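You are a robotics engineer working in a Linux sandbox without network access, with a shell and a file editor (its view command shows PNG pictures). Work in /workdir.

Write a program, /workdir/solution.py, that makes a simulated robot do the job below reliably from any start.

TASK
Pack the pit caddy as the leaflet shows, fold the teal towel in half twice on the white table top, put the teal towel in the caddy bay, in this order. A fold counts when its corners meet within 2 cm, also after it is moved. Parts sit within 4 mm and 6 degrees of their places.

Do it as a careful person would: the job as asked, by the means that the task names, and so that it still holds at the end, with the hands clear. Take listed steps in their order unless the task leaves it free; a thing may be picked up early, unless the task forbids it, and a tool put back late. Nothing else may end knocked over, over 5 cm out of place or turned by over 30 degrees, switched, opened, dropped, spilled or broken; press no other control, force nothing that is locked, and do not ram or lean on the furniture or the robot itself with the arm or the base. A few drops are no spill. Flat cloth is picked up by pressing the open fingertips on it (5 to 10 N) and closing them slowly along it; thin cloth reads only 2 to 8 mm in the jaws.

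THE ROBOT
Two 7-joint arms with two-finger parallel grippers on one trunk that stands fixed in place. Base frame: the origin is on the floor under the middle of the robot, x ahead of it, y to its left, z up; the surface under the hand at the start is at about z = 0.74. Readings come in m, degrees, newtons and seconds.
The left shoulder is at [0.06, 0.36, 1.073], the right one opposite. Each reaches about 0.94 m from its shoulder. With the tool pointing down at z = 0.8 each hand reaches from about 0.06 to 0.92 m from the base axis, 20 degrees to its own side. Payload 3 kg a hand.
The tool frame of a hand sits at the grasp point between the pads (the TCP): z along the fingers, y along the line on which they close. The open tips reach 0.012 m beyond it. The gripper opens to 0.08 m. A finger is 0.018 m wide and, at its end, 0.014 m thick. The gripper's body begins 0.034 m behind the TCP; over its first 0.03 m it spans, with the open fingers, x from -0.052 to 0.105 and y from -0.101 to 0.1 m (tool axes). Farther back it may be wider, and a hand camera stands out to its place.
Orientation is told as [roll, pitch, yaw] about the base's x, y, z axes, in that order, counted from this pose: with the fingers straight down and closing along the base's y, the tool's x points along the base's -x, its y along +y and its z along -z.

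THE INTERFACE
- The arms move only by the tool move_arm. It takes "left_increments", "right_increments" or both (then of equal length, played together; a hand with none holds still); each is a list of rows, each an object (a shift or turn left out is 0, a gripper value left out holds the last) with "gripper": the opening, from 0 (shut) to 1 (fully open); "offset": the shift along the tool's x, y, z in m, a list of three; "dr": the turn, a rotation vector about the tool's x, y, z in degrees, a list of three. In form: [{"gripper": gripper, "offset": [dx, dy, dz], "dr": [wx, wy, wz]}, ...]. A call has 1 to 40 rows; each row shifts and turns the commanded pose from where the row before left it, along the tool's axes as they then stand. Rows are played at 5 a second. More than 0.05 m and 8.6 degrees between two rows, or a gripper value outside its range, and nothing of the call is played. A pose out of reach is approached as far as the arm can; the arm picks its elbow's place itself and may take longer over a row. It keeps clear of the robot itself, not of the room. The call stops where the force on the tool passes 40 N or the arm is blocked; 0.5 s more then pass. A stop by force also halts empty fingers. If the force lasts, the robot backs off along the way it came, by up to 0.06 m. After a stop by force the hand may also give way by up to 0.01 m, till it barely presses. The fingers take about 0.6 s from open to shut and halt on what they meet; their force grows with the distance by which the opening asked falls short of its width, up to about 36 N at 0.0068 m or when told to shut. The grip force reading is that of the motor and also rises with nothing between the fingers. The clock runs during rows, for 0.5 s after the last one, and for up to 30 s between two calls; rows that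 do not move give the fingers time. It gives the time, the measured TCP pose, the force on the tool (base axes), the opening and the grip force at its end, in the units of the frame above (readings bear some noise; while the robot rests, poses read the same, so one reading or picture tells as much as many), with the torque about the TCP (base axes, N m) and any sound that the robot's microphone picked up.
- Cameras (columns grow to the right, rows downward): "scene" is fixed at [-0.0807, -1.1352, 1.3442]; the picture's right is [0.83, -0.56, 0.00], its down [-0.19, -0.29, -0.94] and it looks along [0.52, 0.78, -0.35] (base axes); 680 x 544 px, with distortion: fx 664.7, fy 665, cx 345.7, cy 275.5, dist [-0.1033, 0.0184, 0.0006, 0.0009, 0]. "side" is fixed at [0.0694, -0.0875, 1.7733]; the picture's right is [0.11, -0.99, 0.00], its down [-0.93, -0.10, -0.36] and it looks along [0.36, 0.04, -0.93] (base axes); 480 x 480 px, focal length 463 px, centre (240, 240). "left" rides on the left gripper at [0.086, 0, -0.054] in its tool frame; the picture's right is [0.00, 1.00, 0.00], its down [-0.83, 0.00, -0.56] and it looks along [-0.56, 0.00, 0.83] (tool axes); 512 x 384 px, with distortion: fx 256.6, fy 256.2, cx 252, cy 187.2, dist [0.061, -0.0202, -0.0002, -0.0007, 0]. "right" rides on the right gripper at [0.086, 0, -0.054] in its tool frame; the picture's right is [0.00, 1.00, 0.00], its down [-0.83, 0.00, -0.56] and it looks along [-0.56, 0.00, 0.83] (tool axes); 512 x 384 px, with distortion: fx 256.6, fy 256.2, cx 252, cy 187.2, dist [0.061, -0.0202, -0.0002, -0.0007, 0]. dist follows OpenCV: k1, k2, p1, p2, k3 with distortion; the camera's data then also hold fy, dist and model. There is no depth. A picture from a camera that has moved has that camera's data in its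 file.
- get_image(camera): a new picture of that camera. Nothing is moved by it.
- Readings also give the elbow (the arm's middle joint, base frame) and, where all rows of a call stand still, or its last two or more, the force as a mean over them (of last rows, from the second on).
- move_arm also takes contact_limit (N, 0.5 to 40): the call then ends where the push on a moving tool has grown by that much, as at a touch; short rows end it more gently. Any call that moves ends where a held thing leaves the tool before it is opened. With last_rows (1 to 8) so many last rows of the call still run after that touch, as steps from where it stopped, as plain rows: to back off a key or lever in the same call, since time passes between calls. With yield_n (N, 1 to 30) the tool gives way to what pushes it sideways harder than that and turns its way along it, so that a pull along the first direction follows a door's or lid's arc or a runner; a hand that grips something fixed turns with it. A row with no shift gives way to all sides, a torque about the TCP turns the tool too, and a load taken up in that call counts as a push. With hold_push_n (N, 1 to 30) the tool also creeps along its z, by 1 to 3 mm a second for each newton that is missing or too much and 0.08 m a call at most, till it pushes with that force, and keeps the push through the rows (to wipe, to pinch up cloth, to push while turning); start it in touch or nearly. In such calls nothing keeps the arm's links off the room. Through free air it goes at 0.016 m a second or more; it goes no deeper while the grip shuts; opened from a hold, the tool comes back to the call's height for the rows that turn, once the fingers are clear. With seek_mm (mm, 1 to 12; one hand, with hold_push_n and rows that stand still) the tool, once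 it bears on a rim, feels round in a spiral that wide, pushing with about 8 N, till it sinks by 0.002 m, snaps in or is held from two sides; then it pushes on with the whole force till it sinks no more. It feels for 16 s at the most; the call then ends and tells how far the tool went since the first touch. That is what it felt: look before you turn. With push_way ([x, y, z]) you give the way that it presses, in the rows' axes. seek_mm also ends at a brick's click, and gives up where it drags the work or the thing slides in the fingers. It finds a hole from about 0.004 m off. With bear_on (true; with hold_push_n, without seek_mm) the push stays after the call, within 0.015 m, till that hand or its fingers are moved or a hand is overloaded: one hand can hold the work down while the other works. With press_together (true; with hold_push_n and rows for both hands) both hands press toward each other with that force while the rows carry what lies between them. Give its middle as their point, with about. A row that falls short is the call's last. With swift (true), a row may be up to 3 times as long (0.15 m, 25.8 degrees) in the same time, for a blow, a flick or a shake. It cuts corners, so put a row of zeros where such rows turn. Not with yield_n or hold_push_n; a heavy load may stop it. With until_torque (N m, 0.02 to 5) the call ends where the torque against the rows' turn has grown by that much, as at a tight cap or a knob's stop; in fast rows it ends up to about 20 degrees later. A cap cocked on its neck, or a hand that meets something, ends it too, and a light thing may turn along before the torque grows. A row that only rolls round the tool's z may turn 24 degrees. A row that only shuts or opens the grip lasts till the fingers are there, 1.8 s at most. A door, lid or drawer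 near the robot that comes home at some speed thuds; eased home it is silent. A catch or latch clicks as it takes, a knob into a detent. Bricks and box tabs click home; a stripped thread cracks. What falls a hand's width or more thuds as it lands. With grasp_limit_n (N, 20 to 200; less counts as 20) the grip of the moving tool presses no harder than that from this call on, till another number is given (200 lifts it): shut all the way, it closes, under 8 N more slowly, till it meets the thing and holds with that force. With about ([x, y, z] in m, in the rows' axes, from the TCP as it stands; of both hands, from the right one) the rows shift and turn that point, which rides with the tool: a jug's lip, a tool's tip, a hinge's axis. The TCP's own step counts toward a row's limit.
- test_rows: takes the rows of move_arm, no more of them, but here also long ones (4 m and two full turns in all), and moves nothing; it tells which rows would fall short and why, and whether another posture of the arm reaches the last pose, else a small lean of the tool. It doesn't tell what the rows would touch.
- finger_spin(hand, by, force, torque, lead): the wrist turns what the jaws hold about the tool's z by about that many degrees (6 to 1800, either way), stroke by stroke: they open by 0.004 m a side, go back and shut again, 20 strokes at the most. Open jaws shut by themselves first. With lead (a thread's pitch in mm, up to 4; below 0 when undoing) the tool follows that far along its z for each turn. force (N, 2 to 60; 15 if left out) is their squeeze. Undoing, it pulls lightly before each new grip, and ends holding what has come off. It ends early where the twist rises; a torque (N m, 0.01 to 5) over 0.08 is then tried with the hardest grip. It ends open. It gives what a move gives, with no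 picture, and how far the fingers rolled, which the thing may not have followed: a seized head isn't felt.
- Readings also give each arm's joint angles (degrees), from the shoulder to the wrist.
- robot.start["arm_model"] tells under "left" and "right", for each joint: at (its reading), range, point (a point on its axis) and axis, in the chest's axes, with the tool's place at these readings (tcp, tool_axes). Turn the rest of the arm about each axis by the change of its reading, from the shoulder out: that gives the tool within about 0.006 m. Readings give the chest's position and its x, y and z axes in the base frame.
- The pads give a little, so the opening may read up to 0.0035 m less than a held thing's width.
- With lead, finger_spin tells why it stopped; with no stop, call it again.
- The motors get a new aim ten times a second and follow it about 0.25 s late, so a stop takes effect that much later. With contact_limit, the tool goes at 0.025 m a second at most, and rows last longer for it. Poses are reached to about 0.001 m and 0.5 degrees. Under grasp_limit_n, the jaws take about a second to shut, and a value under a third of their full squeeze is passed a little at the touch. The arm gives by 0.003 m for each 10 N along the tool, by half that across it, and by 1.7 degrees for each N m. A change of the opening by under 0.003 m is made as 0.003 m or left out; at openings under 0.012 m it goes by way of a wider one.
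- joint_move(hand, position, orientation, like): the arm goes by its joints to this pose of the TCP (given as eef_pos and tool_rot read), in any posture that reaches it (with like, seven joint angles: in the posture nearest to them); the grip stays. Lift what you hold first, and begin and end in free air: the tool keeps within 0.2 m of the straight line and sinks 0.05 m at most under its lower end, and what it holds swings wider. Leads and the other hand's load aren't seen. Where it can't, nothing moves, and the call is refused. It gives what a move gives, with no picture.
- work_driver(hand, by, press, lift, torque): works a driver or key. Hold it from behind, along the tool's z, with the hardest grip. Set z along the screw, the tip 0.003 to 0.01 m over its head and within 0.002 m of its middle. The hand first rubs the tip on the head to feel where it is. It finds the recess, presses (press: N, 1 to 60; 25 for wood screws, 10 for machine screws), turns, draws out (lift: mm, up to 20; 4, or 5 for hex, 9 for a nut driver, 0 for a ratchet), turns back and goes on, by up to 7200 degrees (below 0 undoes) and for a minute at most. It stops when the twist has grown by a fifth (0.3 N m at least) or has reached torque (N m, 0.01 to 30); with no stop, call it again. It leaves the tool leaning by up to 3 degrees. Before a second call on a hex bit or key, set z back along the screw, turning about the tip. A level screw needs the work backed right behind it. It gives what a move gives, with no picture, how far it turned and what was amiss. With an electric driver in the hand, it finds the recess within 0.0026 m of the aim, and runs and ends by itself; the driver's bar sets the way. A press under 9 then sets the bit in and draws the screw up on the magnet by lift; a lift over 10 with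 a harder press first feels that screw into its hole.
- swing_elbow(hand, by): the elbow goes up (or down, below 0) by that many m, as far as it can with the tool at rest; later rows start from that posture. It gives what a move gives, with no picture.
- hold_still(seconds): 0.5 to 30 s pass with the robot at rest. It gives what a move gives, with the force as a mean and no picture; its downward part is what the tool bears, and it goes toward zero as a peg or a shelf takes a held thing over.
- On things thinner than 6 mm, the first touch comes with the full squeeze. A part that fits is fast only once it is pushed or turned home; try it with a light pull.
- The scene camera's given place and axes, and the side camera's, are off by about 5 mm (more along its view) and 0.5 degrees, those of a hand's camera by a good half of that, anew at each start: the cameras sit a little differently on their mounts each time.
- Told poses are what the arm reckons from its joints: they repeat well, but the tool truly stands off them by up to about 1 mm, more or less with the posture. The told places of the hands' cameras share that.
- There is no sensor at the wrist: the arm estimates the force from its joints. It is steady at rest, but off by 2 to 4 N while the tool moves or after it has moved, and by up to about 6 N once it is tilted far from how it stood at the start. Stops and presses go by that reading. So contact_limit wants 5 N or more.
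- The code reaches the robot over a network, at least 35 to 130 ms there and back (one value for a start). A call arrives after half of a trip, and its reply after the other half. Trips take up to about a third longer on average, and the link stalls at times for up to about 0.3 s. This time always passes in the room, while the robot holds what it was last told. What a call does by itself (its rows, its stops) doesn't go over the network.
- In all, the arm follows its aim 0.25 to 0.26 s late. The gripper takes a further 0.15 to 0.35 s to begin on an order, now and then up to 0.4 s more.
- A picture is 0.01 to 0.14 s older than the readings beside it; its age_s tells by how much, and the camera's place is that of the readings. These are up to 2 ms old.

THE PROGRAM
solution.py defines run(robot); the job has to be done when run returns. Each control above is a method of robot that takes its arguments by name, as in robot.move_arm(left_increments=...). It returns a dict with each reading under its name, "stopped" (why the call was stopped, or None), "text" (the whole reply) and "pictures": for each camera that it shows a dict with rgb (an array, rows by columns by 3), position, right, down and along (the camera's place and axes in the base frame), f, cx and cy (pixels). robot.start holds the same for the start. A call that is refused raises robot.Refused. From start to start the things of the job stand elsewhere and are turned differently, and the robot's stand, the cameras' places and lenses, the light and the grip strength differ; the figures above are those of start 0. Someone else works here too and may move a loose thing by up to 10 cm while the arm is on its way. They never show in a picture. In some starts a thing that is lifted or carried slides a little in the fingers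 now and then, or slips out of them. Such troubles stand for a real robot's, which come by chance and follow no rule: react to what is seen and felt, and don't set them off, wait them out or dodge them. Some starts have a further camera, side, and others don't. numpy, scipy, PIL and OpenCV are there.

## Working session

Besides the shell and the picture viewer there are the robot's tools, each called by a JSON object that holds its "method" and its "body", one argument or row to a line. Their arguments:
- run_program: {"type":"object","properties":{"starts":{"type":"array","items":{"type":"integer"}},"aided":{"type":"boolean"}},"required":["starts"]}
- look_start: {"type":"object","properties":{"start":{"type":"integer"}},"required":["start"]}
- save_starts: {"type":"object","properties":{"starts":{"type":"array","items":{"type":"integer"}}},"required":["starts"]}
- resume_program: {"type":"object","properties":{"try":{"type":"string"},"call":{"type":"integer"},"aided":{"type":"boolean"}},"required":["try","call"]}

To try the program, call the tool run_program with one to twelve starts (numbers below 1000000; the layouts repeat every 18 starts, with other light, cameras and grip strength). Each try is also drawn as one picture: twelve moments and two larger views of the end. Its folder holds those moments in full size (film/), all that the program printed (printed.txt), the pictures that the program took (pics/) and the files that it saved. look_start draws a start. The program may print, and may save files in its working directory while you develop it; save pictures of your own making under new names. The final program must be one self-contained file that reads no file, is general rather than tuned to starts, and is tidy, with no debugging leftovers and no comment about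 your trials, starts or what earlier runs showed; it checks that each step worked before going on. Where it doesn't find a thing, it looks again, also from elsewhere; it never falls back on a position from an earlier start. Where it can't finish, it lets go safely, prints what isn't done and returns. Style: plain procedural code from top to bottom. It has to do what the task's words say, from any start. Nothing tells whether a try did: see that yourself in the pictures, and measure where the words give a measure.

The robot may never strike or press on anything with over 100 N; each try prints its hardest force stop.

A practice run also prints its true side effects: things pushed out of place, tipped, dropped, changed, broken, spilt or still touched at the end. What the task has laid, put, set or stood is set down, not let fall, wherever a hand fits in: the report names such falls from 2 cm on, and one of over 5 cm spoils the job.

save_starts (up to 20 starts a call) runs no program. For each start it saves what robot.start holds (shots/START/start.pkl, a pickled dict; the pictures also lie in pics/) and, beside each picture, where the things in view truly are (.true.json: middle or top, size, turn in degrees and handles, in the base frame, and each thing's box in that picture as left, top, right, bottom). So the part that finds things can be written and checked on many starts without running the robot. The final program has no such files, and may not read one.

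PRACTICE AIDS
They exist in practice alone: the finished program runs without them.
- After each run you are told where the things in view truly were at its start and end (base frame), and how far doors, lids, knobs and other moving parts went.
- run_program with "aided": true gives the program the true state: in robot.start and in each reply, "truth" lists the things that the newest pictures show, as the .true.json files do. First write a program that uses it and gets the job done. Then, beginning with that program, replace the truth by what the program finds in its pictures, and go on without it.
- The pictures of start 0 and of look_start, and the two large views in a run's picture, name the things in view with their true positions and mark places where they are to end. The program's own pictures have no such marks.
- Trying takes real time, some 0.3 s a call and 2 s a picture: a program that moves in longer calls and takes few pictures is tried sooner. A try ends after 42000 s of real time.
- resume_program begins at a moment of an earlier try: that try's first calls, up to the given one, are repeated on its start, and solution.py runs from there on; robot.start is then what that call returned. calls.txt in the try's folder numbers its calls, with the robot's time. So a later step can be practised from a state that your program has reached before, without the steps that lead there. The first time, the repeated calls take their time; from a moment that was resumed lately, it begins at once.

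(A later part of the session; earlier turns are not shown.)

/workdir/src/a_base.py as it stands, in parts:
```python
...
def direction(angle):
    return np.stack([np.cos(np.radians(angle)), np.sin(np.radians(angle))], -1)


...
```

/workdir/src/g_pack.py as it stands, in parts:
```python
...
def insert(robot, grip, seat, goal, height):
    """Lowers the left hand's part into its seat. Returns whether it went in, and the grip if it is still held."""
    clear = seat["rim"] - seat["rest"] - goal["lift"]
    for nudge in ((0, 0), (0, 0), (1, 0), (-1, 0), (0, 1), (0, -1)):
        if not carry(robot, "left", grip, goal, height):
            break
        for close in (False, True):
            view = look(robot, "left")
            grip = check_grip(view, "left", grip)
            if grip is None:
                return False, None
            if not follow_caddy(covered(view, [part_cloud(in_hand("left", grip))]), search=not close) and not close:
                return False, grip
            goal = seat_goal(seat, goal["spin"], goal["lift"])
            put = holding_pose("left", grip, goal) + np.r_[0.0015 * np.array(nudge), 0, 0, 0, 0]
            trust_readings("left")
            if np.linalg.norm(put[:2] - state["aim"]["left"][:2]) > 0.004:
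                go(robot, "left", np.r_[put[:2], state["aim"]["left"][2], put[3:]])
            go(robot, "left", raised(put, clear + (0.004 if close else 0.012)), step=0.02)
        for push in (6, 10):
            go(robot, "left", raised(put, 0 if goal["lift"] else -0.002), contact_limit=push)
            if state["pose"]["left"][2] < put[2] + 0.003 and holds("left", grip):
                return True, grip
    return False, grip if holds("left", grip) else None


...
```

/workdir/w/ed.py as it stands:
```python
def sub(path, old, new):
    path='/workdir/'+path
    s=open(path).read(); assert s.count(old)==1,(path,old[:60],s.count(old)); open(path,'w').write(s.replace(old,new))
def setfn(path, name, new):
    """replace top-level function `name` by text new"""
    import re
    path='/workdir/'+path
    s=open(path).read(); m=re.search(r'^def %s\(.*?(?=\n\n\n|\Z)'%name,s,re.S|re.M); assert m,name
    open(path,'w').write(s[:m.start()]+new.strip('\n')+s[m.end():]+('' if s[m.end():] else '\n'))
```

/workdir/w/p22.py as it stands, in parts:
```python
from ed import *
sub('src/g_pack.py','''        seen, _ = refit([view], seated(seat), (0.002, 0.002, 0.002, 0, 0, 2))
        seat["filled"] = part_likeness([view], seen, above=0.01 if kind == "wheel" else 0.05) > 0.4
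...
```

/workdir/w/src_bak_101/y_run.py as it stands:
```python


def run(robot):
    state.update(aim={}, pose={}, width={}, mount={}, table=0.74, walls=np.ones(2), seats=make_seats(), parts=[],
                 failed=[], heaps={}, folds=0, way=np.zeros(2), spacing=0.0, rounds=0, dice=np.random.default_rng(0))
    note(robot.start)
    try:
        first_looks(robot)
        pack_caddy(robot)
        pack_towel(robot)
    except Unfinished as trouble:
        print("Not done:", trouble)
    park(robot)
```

```bash
cd /workdir/w; cat > p30.py <<'EOF'
from ed import *
sub('src/g_pack.py', """    for nudge in ((0, 0), (0, 0), (1, 0), (-1, 0), (0, 1), (0, -1)):
""", """    for attempt in range(14):
        nudge = 0.0011 * np.sqrt(attempt) * direction(137.5 * attempt)
""")
sub('src/g_pack.py', "np.r_[0.0015 * np.array(nudge), 0, 0, 0, 0]", "np.r_[nudge, 0, 0, 0, 0]")
sub('src/g_pack.py', '''    """Lowers the left hand's part into its seat. Returns whether it went in, and the grip if it is still held."""''', '''    """Lowers the left hand's part into its seat, trying along a spiral while it lands on the rim.

    Returns whether it went in, and the grip if it is still held.
    """''')
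EOF
python3 p30.py; cd ..; cat src/a_base.py src/i_towel.py
```

```text
"""Pack the pit caddy, fold the teal towel twice and lay it in the caddy's bay.

Lengths are in metres and angles in degrees, in the robot's base frame. A pose is
[x, y, z, roll, pitch, yaw]. Heights of things are counted from the table top.
"""
from collections import Counter
from contextlib import suppress
from itertools import permutations, product

import cv2
import numpy as np
from scipy import ndimage
from scipy.spatial import cKDTree
from scipy.spatial.transform import Rotation

HANDS = ("left", "right")
UP = np.array([0.0, 0.0, 1.0])
TOOL_DOWN = np.diag([-1.0, 1.0, -1.0])

state = {}


class Unfinished(Exception):
    """Tells which step of the job could not be done."""


# ---------------------------------------------------------------- geometry

def unit(v):
    v = np.asarray(v, float)
    return v / np.maximum(np.linalg.norm(v, axis=-1, keepdims=True), 1e-9)


def wrap(angle, period=360.0):
    return (angle + period / 2) % period - period / 2


def heading(v):
    v = np.asarray(v, float)
    return np.degrees(np.arctan2(v[..., 1], v[..., 0]))


def direction(angle):
    return np.stack([np.cos(np.radians(angle)), np.sin(np.radians(angle))], -1)


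def length(v):
    return np.linalg.norm(v, axis=-1)


def dot(a, b):
    return np.sum(a * b, axis=-1)


def turn(yaw, pitch=0.0, roll=0.0):
    return Rotation.from_euler("xyz", [roll, pitch, yaw], degrees=True).as_matrix()


def tool_axes(pose):
    angles = np.asarray(pose, float)[..., 3:]
    turns = Rotation.from_euler("xyz", angles.reshape(-1, 3), degrees=True).as_matrix()
    return turns.reshape(angles.shape[:-1] + (3, 3)) @ TOOL_DOWN


def pose_from(position, axes):
    return np.r_[position, Rotation.from_matrix(axes @ TOOL_DOWN).as_euler("xyz", degrees=True)]


def segment(a, b, count):
    return np.linspace(np.asarray(a, float), np.asarray(b, float), count)


def arc(radius, height, first=0.0, last=360.0, count=40):
    angles = np.radians(np.linspace(first, last, count, endpoint=last - first < 360))
    return np.c_[radius * np.cos(angles), radius * np.sin(angles), np.full(count, height)]


def lattice(*ranges):
    """All combinations of the given values, one to a row."""
    return np.stack(np.meshgrid(*ranges, indexing="ij"), -1).reshape(-1, len(ranges))


# ---------------------------------------------------------------- handling the towel

NIP_OPENING, NIP_PUSH, FINGERTIP = 0.045, 5.5, np.array([0.018, 0.014, 0.012])
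FLAP = 0.038  # A hem is scooped up with one fingertip beside it and the other one this far in.
NIP_PITCHES = (-15, 12)
MOST_ASKEW = 105  # The line between the hands may turn this far before the arms cross.


def fingertips_down(spot, yaw, pitch):
    """The poses at which the lowest line of the fingertips lies on the table, midway over the spot."""
    spot, yaw, pitch = np.asarray(spot, float), np.asarray(yaw, float), np.asarray(pitch, float)
    edge, (cos, sin) = np.sign(pitch) * FINGERTIP[0] / 2, np.moveaxis(direction(pitch), -1, 0)
    place = spot - direction(yaw) * (edge * cos - FINGERTIP[2] * sin)[..., None]
    height = state["table"] + FINGERTIP[2] * cos + edge * sin
    return np.stack(np.broadcast_arrays(place[..., 0], place[..., 1], height, 0.0, pitch, yaw), -1)


def abreast(goals, starts=None):
    """Ways to the goals on which two hands swing round each other, so that neither crosses the other's place."""
    ways = {hand: segment((starts or state["aim"])[hand], goal, 5) for hand, goal in goals.items()}
    if len(goals) == 2:
        middles, gaps = (ways["left"] + ways["right"])[:, :2] / 2, (ways["left"] - ways["right"])[[0, -1], :2]
        halves = direction(90 + segment(*wrap(heading(gaps) - 90), 5)) * segment(*length(gaps), 5)[:, None] / 2
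        for hand in goals:
            ways[hand][:, :2] = middles + SIDE[hand] * halves
    return {hand: way[1:] for hand, way in ways.items()}


def corner_nips(hand, corner, facing):
    """Poses for pinching a corner, with the hand facing about that way.

    A flat corner is scooped up from outside. Where the cloth lies in folds, the fingers close across
    the tip, so that they catch nothing else.
    """
    if corner["flat"]:
        closings = heading(corner["inward"]) + np.array([-44, 0, 44]) * (1 if corner["square"] else 0.6)
        spots = corner["tip"] + 0.017 * corner["inward"] + direction(closings) * (FLAP - NIP_OPENING / 2 - 0.012)
    else:
        closings = heading(corner["inward"]) + np.array([65, 90, 115])
        spots = np.tile(corner["tip"] + 0.026 * corner["inward"], (3, 1))
    yaws = wrist_yaw(hand, spots, facing + wrap(closings - 90 - facing, 180))[0]
    return np.vstack([fingertips_down(spots, yaws, pitch) for pitch in NIP_PITCHES])


def cramped(hand, spots):
    """From 0 to 1, how near these spots are to the shoulder, where the arm presses less gently."""
    return ramp(length(spots[..., :2] - SHOULDERS[hand][:2]), 0.53, 0.35)


def can_nip(hand, pose):
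    return pose[0] > state["front"] + 0.03 and length(pose[:2] - SHOULDERS[hand][:2]) > 0.34


def make_way(robot, hands):
    """Takes the other hand to its resting place if only one is to work."""
    if len(hands) == 1:
        hop(robot, {OTHER[hand]: rest_pose(OTHER[hand]) for hand in hands}, opening=0.08)


def free_hands(poses, cloud, opening=NIP_OPENING, margin=0.012):
    return all(clearance(raised(pose, 0.003), opening, cloud) > margin for pose in poses)


def nip(robot, poses, inward=None):
    """Presses the open fingertips on the cloth, pinches it up and takes them off the table.

    Given the way from a hem into the cloth, the inner finger stays put and the outer one goes the whole way.
    """
    def rise(by):
        move(robot, {hand: [raised(state["aim"][hand], by)] for hand in poses})

    def rows(hand):
        width = state["width"][hand]
        count = int(np.ceil(width / 0.005 - 0.1))
        slide = 0 if inward is None else np.sign(tool_axes(poses[hand])[:2, 1] @ inward) * width / count / 2
        closing = [{"gripper": float(opening / 0.08), "offset": [0, float(slide), 0]}
                   for opening in np.linspace(width, 0, count + 1)[1:]]
        return [{}] * 3 + closing + [{}]

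    if move(robot, {hand: [raised(pose, 0.03)] for hand, pose in poses.items()}, step=0.03):
        return False
    trust_readings(*poses)
    if move(robot, {hand: [raised(pose, 0.005)] for hand, pose in poses.items()}, contact_limit=8) == "out of reach":
        return False
    down = unit(sum(-UP @ tool_axes(pose) for pose in poses.values()))
    reply = robot.move_arm(**{hand + "_increments": rows(hand) for hand in poses},
                           hold_push_n=NIP_PUSH, push_way=down.tolist(), grasp_limit_n=200)
    note(reply, exact=poses)
    if reply["stopped"]:
        rise(0.002)
        note(robot.move_arm(**{hand + "_increments": [{"gripper": 0.0}] for hand in poses}))
    rise(0.006)
    return all(map(has_cloth, poses))


def has_cloth(hand, layers=1):
    """Whether at least so many layers of cloth lie between the fingers."""
    return {1: 0.0007, 3: 0.00255, 4: 0.003}[layers] < state["width"][hand] < 0.03


def leave_cloth(robot, hands, opening=0.06):
    if hands:
        note(robot.move_arm(**{hand + "_increments": [{"gripper": opening / 0.08}] for hand in hands}))
        move(robot, {hand: [raised(state["aim"][hand], 0.06)] for hand in hands}, step=0.02)


def take_cloth(robot, poses, scoops):
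    """Pinches the cloth with each hand at its pose; lets go again unless all of them get hold of it.

    A scooped hem that reads thick is only wedged between the fingers, and is taken anew.
    """
    for hand, pose in poses.items():
        for thickest in (0.007 if hand in scoops else 1, 1, 1):
            if nip(robot, {hand: pose}) and state["width"][hand] < thickest:
                break
            leave_cloth(robot, [hand], NIP_OPENING)
        else:
            leave_cloth(robot, list(poses))
            return False
    return True


def pair_merit(outline, first, second):
    """How much it promises to lift the towel by these two points of its outline.

    The ends of a side are best, those of a long one once the towel is fairly open. The ends of a
    diagonal lead nowhere, and neither does the same span over and over, unless it is a whole long side.
    """
    gap = length(second - first)
    beside = (outline - first) @ left_of(unit(second - first))
    is_side = ramp(min(beside.max(), -beside.min()), 0.06, 0.015) * ramp(gap, 0.42, 0.395)
    diagonal = ramp(gap / length(outline[::5, None] - outline[::5]).max(), 0.85, 1)
    is_long = ramp(gap, 0.3, 0.365)
    repeats = sum(abs(gap - old) < 0.04 for old in state["spans"][-3:]) * (gap < TOWEL_LONG - 0.025)
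    promise = is_side * (1 - 0.8 * diagonal) * (1 + 1.5 * is_long * ramp(area_of(outline), 0.06, 0.08))
    return (0.01 + 0.29 * ramp(area_of(outline), 0.09, 0.07) + promise) * 0.45 ** repeats * ramp(gap, 0.06, 0.2)


def inner_spots(outline):
    spots = lattice(*map(span, outline.min(axis=0), outline.max(axis=0), (0.025, 0.025)))
    return spots[[cv2.pointPolygonTest(np.float32(outline), spot, True) > 0.006 for spot in spots.tolist()]]


def ground_at(spot):
    """How far over the table cloth lies here."""
    return CADDY_FLOOR * (np.abs(caddy_spots(spot)) < CADDY_HALF).all()


def plan_lift(robot, outline, corners):
    """Chooses two corners to lift the towel by, or else one, or else any spot; returns each hand's corner and pose.

    A little chance is mixed in, so that a choice that leads nowhere isn't made over and over.
    """
    plans, cloud = [], obstacles()
    corners = [(corner, corner["score"] * state["dice"].uniform(0.75, 1.25)) for corner in corners[:7]]
    for (left, left_score), (right, right_score) in permutations(corners, 2):
        gap = left["tip"] - right["tip"]
        if length(gap) > 0.17 and abs(wrap(heading(gap) - 90)) < MOST_ASKEW:
            facings, picks = {"left": heading(-gap), "right": heading(gap)}, dict(zip(HANDS, (left, right)))
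            poses = {hand: corner_nips(hand, picks[hand], facings[hand])[order]
                     for hand, order in zip(HANDS, lattice(range(6), range(6)).T)}
            loads = effort({hand: np.stack([poses[hand], raised(poses[hand], 0.12)], 1) for hand in HANDS}, apart=0.12)
            square = sum(direction(2 * (poses[hand][:, 5] - facings[hand]))[:, 0] for hand in HANDS)
            ease = (0.66 + 0.17 * square) * (1 - 0.2 * sum(cramped(hand, poses[hand]) for hand in HANDS))
            merits = left_score * right_score * pair_merit(outline, left["tip"], right["tip"]) * ease
            plans += [(merits[k], loads[k], picks, {hand: poses[hand][k] for hand in HANDS}) for k in range(len(loads))]
    for hand, (corner, score), facing in product(HANDS, corners, (-90, 90)):
        plans += [(0.012 * score, effort({hand: np.array([pose, raised(pose, 0.12)])}), {hand: corner}, {hand: pose})
                  for pose in corner_nips(hand, corner, facing)]
    for hand, spot, yaw, pitch in product(HANDS, inner_spots(outline), (-90, 0, 90), NIP_PITCHES):
        pose = raised(fingertips_down(spot, state["caddy"][2] + yaw, pitch), ground_at(spot))
        plans.append((1e-7 / length(spot - corners[0][0]["tip"]), effort({hand: pose[None]}), {}, {hand: pose}))
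    tests = Counter()
    for _, load, picks, poses in sorted(plans, key=lambda plan: -plan[0] * (1 - 0.35 * plan[1])):
        handy = load < 1 and all(can_nip(hand, pose) for hand, pose in poses.items())
        sort = (bool(picks), *poses)
        if handy and tests[sort] < 12 and free_hands(poses.values(), cloud):
            tests[sort] += 1
            make_way(robot, poses)
            if can_approach(robot, poses):
                return picks, poses
    return {}, {}


def approach(poses, height=0.26):
    """The ways on which the hands, from high over the table, come to hover over these poses."""
    ways = abreast({hand: at_height(pose, height) for hand, pose in poses.items()})
    return {hand: np.array([*ways[hand], raised(pose, 0.12)]) for hand, pose in poses.items()}


def can_approach(robot, poses, height=0.26):
    ways = approach(poses, height)
    return effort(ways) < 1.15 and in_reach(robot, {hand: [*ways[hand], raised(poses[hand], 0.003)] for hand in poses})


# Hanging cloth is laid along a course: how far the hands have travelled, and how high the fingertips are.
# A frame tells where: the place at which the hands' middle ends, the heading square to the line between
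# the hands, and the lead, which is 1 if they travel along that heading and -1 if against it.

def travel(frames):
    return direction(frames[..., 2]) * frames[..., 3:]


def free_frames(headings, leads, depth, width):
    """The frames in which cloth of this size lands on the bare table, with a cost for lack of room."""
    x, y = state["walls"] - ROOM
    frames = lattice(span(x - 0.14, x + 0.31, 0.025), span(y - 0.66, y - 0.16, 0.025), headings, leads)
    rim = lattice(np.linspace(-depth, 0.04, 5), np.linspace(-width / 2, width / 2, 5))
    ahead = travel(frames)[:, None]
    room = room_at(frames[:, None, :2] + ahead * rim[:, :1] + left_of(ahead) * rim[:, 1:]).min(axis=1)
    return frames[room > 0.01], 4 * np.maximum(0.08 - room[room > 0.01], 0)


def lay_ways(frames, pitches, spacing, course):
    ahead, ways = travel(frames)[:, None], {}
    for hand, pitch in pitches.items():
        spots = (frames[:, None, :2] + ahead * (course[:, :1] - course[-1, 0])
                 + left_of(direction(frames[:, 2:3])) * SIDE[hand] * spacing / 2)
        yaw = wrist_yaw(hand, frames, frames[:, 2] - 90 * SIDE[hand])[0]
        ways[hand] = fingertips_down(spots, yaw[:, None], pitch) + course[:, 1:] * np.eye(6)[2]
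        ways[hand][..., :2] = spots
    return ways


def rate_lays(frames, costs, hands, spacing, course, tilts=(NIP_PITCHES, NIP_PITCHES), apart=0.09):
    """The frames that the arms can manage, each with its cost and the hands' ways."""
    lays = []
    for pitches in lattice(*tilts[:len(hands)]) if len(frames) else ():
        ways = lay_ways(frames, dict(zip(hands, pitches)), spacing, course)
        idle = {hand: np.broadcast_to(state["aim"][hand], (len(frames), len(course), 6)) for hand in HANDS}
        loads = effort({**idle, **ways}, apart)
        lays += [(costs[k] + max(loads[k], 0.3) - 0.002 * sum(pitches), frames[k],
                  {hand: ways[hand][k] for hand in ways}) for k in np.flatnonzero(loads < 1.1)]
    return lays


def reach_lay(robot, lays):
    """Takes the hanging cloth to the start of the best lay that is free and in reach; returns the ways on, or None."""
    cloud, tried = obstacles(), []
    for _, frame, ways in sorted(lays, key=lambda lay: lay[0])[:1500]:
        if len(tried) > 14 or any(length((frame - other) * [1, 1, 0.003, 1]) < 0.04 for other in tried):
            continue
        if all(free_hands(way[:0:-1], cloud) for way in ways.values()):
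            tried.append(frame)
            lead_in = abreast({hand: way[0] for hand, way in ways.items()})
            here = {hand: state["aim"][hand][None] for hand in ways}
            if (effort(lead_in) < max(effort(here), effort(ways), 0.95) + 0.2
                    and in_reach(robot, {hand: [*lead_in[hand], *way[1:]] for hand, way in ways.items()})):
                state.update(way=travel(frame), towel=frame[:2].copy())
                return None if move(robot, lead_in, step=0.02) else {hand: way[1:] for hand, way in ways.items()}
    return None


def give_up(robot):
    """Lowers whatever cloth the hands hold to the table and leaves it there."""
    hands = [hand for hand in HANDS if has_cloth(hand)]
    for height in np.arange(0.03, SAFE_HEIGHT, 0.03) if hands else ():
        lowered = {hand: [at_height(state["aim"][hand], height)] for hand in hands}
        if all(free_hands(way, obstacles()) for way in lowered.values()):
            move(robot, lowered, step=0.02)
            state["towel"] = np.mean([state["aim"][hand][:2] for hand in hands], axis=0)
            break
    leave_cloth(robot, hands)
    state.update(folds=0, way=np.zeros(2))


def lift(robot, hands, height):
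    """Lifts the cloth gently; False if a hand has lost it."""
    move(robot, {hand: [at_height(state["aim"][hand], height)] for hand in hands}, step=0.018)
    return all(has_cloth(hand) for hand in hands)


def pull_taut(robot, widest):
    """Moves the hands apart till the cloth between them is straight; returns their distance."""
    def apart(by, **options):
        way = np.r_[unit((state["aim"]["left"] - state["aim"]["right"])[:2]), 0, 0, 0, 0]
        move(robot, {hand: [state["aim"][hand] + way * SIDE[hand] * by / 2] for hand in HANDS}, **options)

    def spacing():
        return length((state["pose"]["left"] - state["pose"]["right"])[:2])

    apart(widest - spacing(), step=0.0035, contact_limit=5)
    apart(-0.008)
    return spacing()


def hang_out(robot, hands):
    """Holds the towel up over the middle of the free table; returns the hands that still have it and their distance."""
    if not lift(robot, hands, 0.2 if len(hands) == 2 else 0.36):
        return go_on_alone(robot, hands)
    gap = length((state["aim"]["left"] - state["aim"]["right"])[:2])
    half, height = (gap / 2 - 0.005, 0.4) if len(hands) == 2 else (0.05, 0.48)
    middle = np.array([0.48, state["walls"][1] - ROOM[1] - 0.42, state["table"] + height, 0, -15, 0])
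    move(robot, abreast({hand: middle + SIDE[hand] * np.array([0, half, 0, 0, 0, -90]) for hand in hands}), step=0.03)
    spacing = pull_taut(robot, 0.46) if len(hands) == 2 and all(map(has_cloth, hands)) else 0.0
    return (hands, spacing) if all(map(has_cloth, hands)) else go_on_alone(robot, hands)


def go_on_alone(robot, hands):
    """Takes a hand that has lost the towel out of the way, and hangs the towel from the other one."""
    for hand in filter(has_cloth, hands):
        make_way(robot, [hand])
        return hang_out(robot, [hand])
    return [], 0.0


def lift_towel(robot, outline, corners):
    """Lifts the towel by two corners, or else by one, and lets it hang.

    Returns the hands that hold it, their distance, and to which side of them the hem hangs out:
    from -2 to 2, with 1 for each flat corner whose flap points ahead.
    """
    picks, poses = plan_lift(robot, outline, corners)
    scoops, state["folds"] = [hand for hand in picks if picks[hand]["flat"]], 0
    if not poses or move(robot, approach(poses), opening=NIP_OPENING) or not take_cloth(robot, poses, scoops):
        return [], 0.0, 0.0
    if len(picks) == 2:
        state["spans"].append(length(picks["left"]["tip"] - picks["right"]["tip"]))
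    hands, spacing = hang_out(robot, list(poses))
    flaps = [-SIDE[hand] * np.sign(picks[hand]["inward"] @ direction(poses[hand][5] + 90)) * (1 if hand in scoops else 0.5)
             for hand in hands if picks]
    return hands, spacing, sum(flaps)


def pair_effort(first, second):
    """How hard it would be to pinch cloth at both of these places at once; from about 1 on it can't be done."""
    things, efforts = cKDTree(obstacles()), []
    for spots, pitches in product(((first, second), (second, first)), lattice(NIP_PITCHES, NIP_PITCHES)):
        poses = {hand: fingertips_down(spot, wrist_yaw(hand, spot, heading(other - spot))[0], pitch)[:, None]
                 for hand, spot, other, pitch in zip(HANDS, spots, spots[::-1], pitches)}
        troubles = [effort(poses, apart=0.11), (np.abs(wrap(heading(spots[0] - spots[1]) - 90)) - 65) / (MOST_ASKEW - 65)]
        for hand, spot in zip(HANDS, spots):
            room = things.query(arm_points(hand, poses[hand])[:, 0, -3:], distance_upper_bound=0.1)[0].min(axis=1)
            troubles += [(0.1 - room) / 0.05, (0.07 - room_at(spot)) / 0.05, cramped(hand, spot)]
        efforts.append(np.max(troubles, axis=0) + 0.004 * sum(pitches - NIP_PITCHES[0]))
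    return np.min(efforts, axis=0)


def flat_lays(hands, spacing, flaps, hang, share):
    """The ways of laying the hanging towel out, rated also by how well it can be taken next.

    Its lower end meets the table at a slant, so that it trails and isn't folded under.
    """
    release = 0.012 if abs(flaps) == 2 else 0.03
    course = np.array([[0, hang + 0.03], [0.08, hang - 0.02], [(hang + 0.05) * share, release]])
    headings = np.arange(-60, 61, 10) if spacing else np.arange(-180, 180, 15)
    frames, costs = free_frames(headings, [-1, 1], course[-1, 0] - 0.03, max(spacing + 0.05, 0.2))
    lays = rate_lays(frames, costs + 0.3 * flaps ** 2 * (frames[:, 3] * flaps < 0), hands, spacing, course)
    frames = np.reshape([frame for _, frame, _ in lays], (-1, 4))
    held, back, aside = frames[:, :2], -hang * travel(frames), spacing / 2 * left_of(travel(frames))
    if spacing > TOWEL_SHORT:
        middle, end = (pair_effort(held + part * back + aside, held + part * back - aside) for part in (0.45, 1))
        later = np.maximum(middle, (middle + end) / 2)
    else:
        later = np.min([pair_effort(held + side * aside, held + side * aside + back) for side in (-1, 1)], axis=0)
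    slack = (1 - share) * (14 if spacing > TOWEL_SHORT else 3)
    return [(cost + slack + 2 * max(load, 0.3), *rest) for (cost, *rest), load in zip(lays, later)]


def lay_flat(robot, hands, spacing, flaps):
    """Lays the hanging towel out on the table, at its full length if there is room."""
    hang = np.interp(spacing, [0, 0.1, 0.24, 0.35], [0.42, 0.36, 0.36, 0.24 if abs(flaps) == 2 else 0.255])
    for shares in ((1.0, 0.85), (0.6,)):
        ways = reach_lay(robot, [lay for share in shares for lay in flat_lays(hands, spacing, flaps, hang, share)])
        if ways and not move(robot, ways, step=0.014):
            state["towel"] -= state["way"] * hang / 2
            return leave_cloth(robot, hands)
    give_up(robot)
```

```bash
cd /workdir; cat src/j_fold.py src/y_run.py
```

```text
# ---------------------------------------------------------------- folding the towel
# Each fold is made by lifting the towel along its fold line, so that the halves hang side by side,
# and sweeping it down on the table with the fold leading.

# The towel after each fold: its size along the fold and across it, and how ragged its outline may be.
STRIP = (TOWEL_LONG + 0.003, TOWEL_SHORT / 2, 0.0103)
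PACKET = (TOWEL_SHORT / 2 + 0.002, TOWEL_LONG / 2 + 0.007, 0.0125)
LOOP_OPENING, LOOP_OUT, LOOP_PITCH, LOOP_TURN, LOOP_LIFT = 0.045, 0.004, -15, 18, 0.095
RIDGE_REACH, RIDGE_TIPS, RIDGE_PITCH, RIDGE_SLOPE = 0.108, 0.042, -40, 22
GATE = np.array([BAY[0], -CADDY_HALF[1] - 0.065])
SCOOP_OPENING, SCOOP_ROLL, DRAW_LIFT = 0.03, 7, 0.147
MOST_ROUNDS = 400


def sweep_course(hang, end, drag=0.0):
    """The course for laying a fold; dragging it on at half its height unrolls the ends."""
    return np.array([[0, hang + 0.025], [0.8 * hang, 0.72 * hang], [0.95 * hang + drag, 0.58 * hang],
                     [1.45 * hang + drag, end + 0.01], [1.45 * hang + drag + 0.02, end]])


def ridge_ways(first, loop, outward):
    """The poses for the second fold: one hand pinches the loop and lifts it, the other takes the ridge that rises."""
    second, out = OTHER[first], np.concatenate([outward, np.zeros(outward.shape[:-1] + (4,))], -1)
    pinch = fingertips_down(loop + LOOP_OUT * outward, wrist_yaw(first, loop, heading(-outward))[0], LOOP_PITCH)
    take = raised(fingertips_down(loop - RIDGE_REACH * outward,
                                  wrist_yaw(second, loop, heading(outward))[0], RIDGE_PITCH), RIDGE_TIPS)
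    lifted = pinch + [0, 0, LOOP_LIFT, 0, LOOP_TURN, 0]
    return {first: np.stack([pinch, lifted, lifted], -2),
            second: np.stack([raised(take, 0.06) - 0.07 * out, raised(take, 0.04) - 0.04 * out, take], -2)}


def ridge_effort(first, loop, outward):
    crossed = np.maximum(-SIDE[first] * outward[..., 1] - 0.35, 0)
    tight = 0.39 * cramped(first, loop) + 0.8 * cramped(OTHER[first], loop - RIDGE_REACH * outward)
    return np.maximum(effort(ridge_ways(first, loop, outward)), 0.6 + tight) + 10 * crossed


def strip_lays(pitches, spacing):
    """The ways of laying the first fold, rated also by how well the second one can follow."""
    lays, things = [], cKDTree(obstacles())
    for drag, cost in ((0.065, 0.0), (0.03, 0.3), (0.0, 0.7)):
        course = sweep_course(TOWEL_SHORT / 2 - 0.02, 0.012, drag)
        frames, costs = free_frames(np.arange(-60, 61, 10), [-1, 1], course[-1, 0] - 0.03, TOWEL_LONG + 0.02)
        if len(frames):
            loops = frames[:, :2] + 0.015 * travel(frames)
            later = np.min([ridge_effort(hand, loops, travel(frames)) for hand in HANDS], axis=0)
            around = frames[:, None, :2] + np.array([[-0.28], [-0.2], [0.12]]) * travel(frames)[:, None]
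            crowded = things.query(np.insert(around, 2, state["table"] + 0.1, axis=2))[0].min(axis=1) < 0.05
            held_side_under = travel(frames) @ state["way"] > 0
            costs += cost + 2 * np.maximum(later, 0.6) + 2 * (later > 1) + crowded + 0.15 * held_side_under
            lays += rate_lays(frames, costs, HANDS, spacing, course, [[pitches[hand]] for hand in HANDS])
    return lays


def fold_along(robot, first, second):
    """Folds the spread towel along its length, given the ends of a long hem; False if the arms can't."""
    inward, cloud = left_of(unit(second - first)), obstacles()
    ends = dict(zip(HANDS, sorted((first, second), key=lambda end: -end[1])))
    middles = {hand: ends[hand] + (TOWEL_SHORT / 2 - 0.002) * inward for hand in HANDS}
    across = unit(ends["left"] - ends["right"])

    def pose_at(hand, edge):
        spot = edge - SIDE[hand] * across * 0.012
        return fingertips_down(spot, wrist_yaw(hand, spot, heading(across) - 90 - 90 * SIDE[hand])[0], pitches[hand])

    options = []
    for pitches in (dict(zip(HANDS, pair)) for pair in lattice(NIP_PITCHES, NIP_PITCHES)):
        options.append((pitches, {hand: pose_at(hand, middles[hand]) for hand in HANDS}))
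    for pitches, poses in sorted(options, key=lambda option: max(effort(approach(option[1])), 0.75)):
        if (all(can_nip(*item) for item in poses.items()) and free_hands(poses.values(), cloud)
                and strip_lays(pitches, TOWEL_LONG - 0.04) and can_approach(robot, poses)):
            break
    else:
        return False
    if move(robot, approach(poses), opening=NIP_OPENING):
        return True
    for hand in HANDS:
        view, outward = look(robot, hand), SIDE[hand] * across
        edge, base = edge_near(view, middles[hand], outward), edge_near(view, ends[hand] - 0.03 * outward, -inward)
        if edge is None or base is None:
            return False
        poses[hand] = pose_at(hand, edge + 0.7 * inward * ((base - ends[hand]) @ inward))
    nip(robot, poses)
    missed = {hand: pose for hand, pose in poses.items() if not has_cloth(hand)}
    leave_cloth(robot, list(missed), NIP_OPENING)
    if take_cloth(robot, missed, []) and lift(robot, HANDS, 0.185):
        spacing = pull_taut(robot, TOWEL_LONG)
        ways = all(map(has_cloth, HANDS)) and reach_lay(robot, strip_lays(pitches, spacing))
        if ways and not move(robot, ways, step=0.014):
            leave_cloth(robot, HANDS)
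            state.update(folds=1, towel=state["towel"] - 0.05 * state["way"])
            return True
    give_up(robot)
    return True


def neat_strip(views, outline):
    """The middle and the outward way of the strip's folded side; None unless its corners meet at both ends."""
    corners = rectangle_of(outline)[0]
    if all(neat_corner(views, outline, tip) for tip in corners[np.argsort(corners @ state["way"])[:2]]):
        return loop_of(outline, state["way"], *STRIP)
    return None


def packet_lays(pitches, spacing):
    """The ways of laying the second fold so that it points at the end of the caddy's bay."""
    course = sweep_course(TOWEL_LONG / 2 - 0.022, 0.014)
    before, aside, askew, lead = lattice(span(0.07, 0.19, 0.02), span(-0.04, 0.1, 0.02), np.arange(-30, 31, 10), [-1, 1]).T
    way = direction(state["caddy"][2] + 90 + askew)
    ends = in_caddy(GATE)[:2] - way * before[:, None] - left_of(way) * aside[:, None]
    frames = np.c_[ends, heading(way * lead[:, None]), lead]
    rim = lattice(np.linspace(-course[-1, 0], 0, 4), [-0.08, 0.08])
    room = room_at(ends[:, None] + way[:, None] * rim[:, :1] + left_of(way)[:, None] * rim[:, 1:]).min(axis=1)
    swing = np.abs(frames[:, 2] + 90 - heading(state["aim"]["left"] - state["aim"]["right"]) % 360)
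    costs = 0.006 * np.abs(askew) + 0.5 * np.abs(aside) / before + 0.001 * np.abs(wrap(swing)) + 3 * np.abs(before - 0.12)
    fit = (room > 0.01) & (np.abs(frames[:, 2]) < 115) & (np.abs(aside) < 0.6 * before)
    return rate_lays(frames[fit], costs[fit], HANDS, spacing, course, pitches, apart=0.04)


def pinch_loop(robot, hand, loop, outward):
    """Pinches both layers of the strip at its fold, reaching a little farther in after each miss."""
    for deeper in (0.0, 0.003, 0.006):
        if nip(robot, {hand: ridge_ways(hand, loop - deeper * outward, outward)[hand][0]}) and has_cloth(hand, 3):
            return True
        leave_cloth(robot, [hand], LOOP_OPENING)
    return False


def take_ridge(robot, first, loop, outward):
    """Gets hold of the strip's fold line with both hands and brings it level; False if a hand misses."""
    second, ways = OTHER[first], ridge_ways(first, loop, outward)
    if not pinch_loop(robot, first, loop, outward) or go(robot, first, ways[first][1], step=0.01):
        return False
    for lower in (0.0, 0.012):
        if go(robot, second, *raised(ways[second][1:], -lower), step=0.025, opening=0.08):
            return False
        note(robot.move_arm(**{second + "_increments": [{"gripper": part} for part in (0.7, 0.45, 0.2, 0.0)]}))
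        if has_cloth(second, 4):
            pivot, pose = (raised(state["aim"][hand], 0.135) for hand in (first, second))
            tilt = Rotation.from_rotvec(np.r_[left_of(outward), 0] * RIDGE_SLOPE, degrees=True)
            level = {first: [np.r_[pivot[:4], -16, pivot[5]]],
                     second: [np.r_[pivot[:3] + tilt.apply(pose[:3] - pivot[:3]), 0, -20, pose[5]]]}
            return move(robot, level, step=0.015) in (None, "out of reach")
        set_jaws(robot, second, 0.08)
    return False


def fold_across(robot, loop, outward):
    """Folds the strip in half, given the middle of its folded side; False if the arms can't."""
    cloud = obstacles()
    for first in sorted(HANDS, key=lambda hand: ridge_effort(hand, loop, outward)):
        ways = ridge_ways(first, loop, outward)
        lead_in = approach({hand: raised(way[0], 0 if hand == first else -0.1) for hand, way in ways.items()}, 0.17)
        if (ridge_effort(first, loop, outward) < 1.15 and effort(lead_in) < 1.15
                and all(free_hands([*lead_in[hand], *ways[hand]], cloud, 0.08) for hand in HANDS)
                and in_reach(robot, {hand: [*lead_in[hand], *raised(ways[hand], 0.003)] for hand in HANDS})):
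            break
    else:
        return False
    if move(robot, lead_in, opening=LOOP_OPENING):
        return True
    note(robot.swing_elbow(hand=OTHER[first], by=0.2))
    seen = edge_near(look(robot, first), loop, outward)
    if seen is None:
        return False
    if take_ridge(robot, first, seen, outward) and all(map(has_cloth, HANDS)):
        aims = state["aim"]
        lays = packet_lays([[aims[hand][4], -25] for hand in HANDS], length((aims["left"] - aims["right"])[:2]))
        ways = reach_lay(robot, lays)
        if ways and not move(robot, ways, step=0.014):
            leave_cloth(robot, HANDS)
            hems = np.sign(left_of(state["way"]) @ (aims[OTHER[first]] - aims[first])[:2])
            state.update(folds=2, towel=state["towel"] - 0.08 * state["way"], hems=hems)
            return True
    give_up(robot)
    return True


def fold_towel(robot):
    """Spreads the towel till it lies flat and folds it twice, starting anew whenever a fold isn't neat."""
    while state["rounds"] < MOST_ROUNDS:
        state["rounds"] += 1
        views, outline = see_towel(robot)
        strip = state["folds"] == 1 and neat_strip(views, outline)
        hems = sorted(free_hems(outline, state["way"]), key=lambda hem: hem.sum(axis=0) @ state["way"])
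        flat = [hem for hem in hems if lies_flat(outline, hem, state["way"])]
        if not (strip and fold_across(robot, *strip) or flat and fold_along(robot, *flat[0])):
            corners = [corner for hem in hems for corner in hem_corners(outline, hem)] + corners_of(outline, views)
            hands, spacing, flaps = lift_towel(robot, outline, corners)
            if hands:
                lay_flat(robot, hands, spacing, flaps)
        if state["folds"] == 2:
            return
    raise Unfinished("the towel could not be folded neatly and put in the bay")


# ---------------------------------------------------------------- putting the towel away

def see_packet(robot):
    """Looks straight down at the folded towel and the caddy; returns the view and the towel's outline, if it shows."""
    stand_back(robot)
    x, y = state["towel"]
    for ahead in (0.055, 0.11):
        place = np.r_[max(x + ahead, 0.42), (2 * y + state["caddy"][1]) / 3, state["table"] + SAFE_HEIGHT]
        view = look_from(robot, "left", np.r_[place, 0, 25, 0])
        outline = towel_outline([view], *work_area(), height=0.004)
        if outline is not None and follow_caddy(view):
            state["towel"] = centre_of(outline)
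            break
    return view, outline


def draw_packet(robot, loop, outward, course):
    """Scoops up the packet's fold and draws it along a course of places in the caddy's frame and heights.

    Most of the packet stays on what it lies on, which keeps the layers together.
    """
    roll = np.radians(SCOOP_ROLL)
    spots = np.array([in_caddy(spot)[:2] for spot in course[:, :2]])
    yaws = segment(wrap(heading(outward) - 90), state["caddy"][2], len(course) + 1)[1:]

    def way_for(loop, pitch):
        scoop = fingertips_down(loop + outward * (0.0095 - SCOOP_OPENING / 2), wrap(heading(outward) - 90), pitch)
        scoop += [0, 0, ground_at(loop) + roll * (SCOOP_OPENING / 2 + FINGERTIP[2]), -SCOOP_ROLL, 0, 0]
        return np.vstack([scoop, fingertips_down(spots, yaws, pitch) + course[:, 2:] * np.eye(6)[2]])

    cloud = obstacles()
    for pitch in sorted((-15, 12, 20), key=lambda pitch: max(effort({"left": way_for(loop, pitch)}), 0.5)):
        way = way_for(loop, pitch)
        if free_hands(way, cloud, SCOOP_OPENING, 0.002) and in_reach(robot, {"left": [raised(way[0], 0.12), *way]}):
            break
    else:
        return False
    if hop(robot, {"left": raised(way[0], 0.12)}, opening=SCOOP_OPENING):
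        return False
    loop = edge_near(look(robot, "left"), loop, outward)
    if loop is None:
        return False
    way = way_for(loop, pitch)
    done = nip(robot, {"left": way[0]}, -outward) and has_cloth("left", 4)
    if done:
        way[0] = raised(state["aim"]["left"], 0.01)
        done = not any(go(robot, "left", *stretch, step=0.012) for stretch in np.array_split(way, 2))
        state["way"] = direction(state["aim"]["left"][5] + 90)
    done = done and has_cloth("left")
    leave_cloth(robot, ["left"], 0.026)
    return done


def corners_meet(robot, view, outline):
    """Looks at the packet's four corners also from near, with the left hand as low as it is free."""
    corners, cloud, views = rectangle_of(outline)[0], obstacles(), [view]
    k = (corners @ (state["hems"] * left_of(state["way"]) - state["way"])).argmax()
    outward = unit(corners[k] - corners[k - 2])
    for height, inside in product(span(0.065, 0.165, 0.025), (0.124, 0.08)):
        place = corners[k] - inside * outward
        pose = np.r_[place, state["table"] + height, 0, 0, wrist_yaw("left", place, heading(outward))[0]]
        way = [at_height(state["aim"]["left"], 0.2), at_height(pose, 0.2), pose]
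        if free_hands([pose, raised(pose, 0.04)], cloud, 0.08) and in_reach(robot, {"left": way}):
            go(robot, "left", *way, opening=0.08)
            views.append(look(robot, "left"))
            go(robot, "left", way[1])
            break
    return neat_corner(views, outline, corners[k])


def stow_course(grip, lined_up):
    """The course on which the packet is drawn up to the bay's end, or from there over the wall into the bay."""
    if lined_up:
        over = np.array([[-0.165, 0.07], [-0.14, 0.085], [-0.10, 0.10], [-0.04, 0.11], [0.02, 0.11], [0.06, 0.07],
                         [0.086, 0.018]])
        return np.c_[np.full(len(over), BAY[0]), over][over[:, 0] > min(grip[1] + 0.015, 0.08)]
    goal = np.r_[GATE[0], max(GATE[1] - 0.02, grip[1] + 0.05)]
    return np.c_[goal - np.outer([1.3, 0.5, 0], unit(goal - grip)) * DRAW_LIFT, [DRAW_LIFT, 0.65 * DRAW_LIFT, 0.014]]


def stow_towel(robot):
    """Draws the packet up to the bay's end and then into it, looking at it after each step; False if it isn't neat."""
    lined_up = False
    for _ in range(9):
        view, outline = see_packet(robot)
        if outline is None:
            break
        in_bay = (np.abs(caddy_spots(outline) - BAY) < BAY_HALF + 0.002).all()
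        packet = loop_of(outline, state["way"], *PACKET[:2], 0.0085 if in_bay else PACKET[2])
        if packet is None or (lined_up or in_bay) and not corners_meet(robot, view, outline):
            break
        if in_bay:
            return True
        if draw_packet(robot, *packet, stow_course(caddy_spots(packet[0] - 0.02 * packet[1]), lined_up)):
            state["towel"], lined_up = state["aim"]["left"][:2] - 0.08 * state["way"], True
    return False


def pack_towel(robot):
    chart_table(robot)
    fold_towel(robot)
    while not stow_towel(robot):
        fold_towel(robot)


def run(robot):
    state.update(aim={}, pose={}, width={}, mount={}, table=0.74, walls=np.ones(2), caddy=None, seats=make_seats(),
                 parts=[], failed=[], heaps={}, folds=0, way=np.zeros(2), spans=[], rounds=0,
                 dice=np.random.default_rng(0))
    note(robot.start)
    try:
        first_looks(robot)
        pack_caddy(robot)
        pack_towel(robot)
        check_caddy(robot)
    except Unfinished as trouble:
        print("Not done:", trouble)
    except robot.Refused as refusal:
        print("Not done: the job broke off because the robot refused a move:", refusal)
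        give_up(robot)
    if state["caddy"] is not None:
        park(robot)
```

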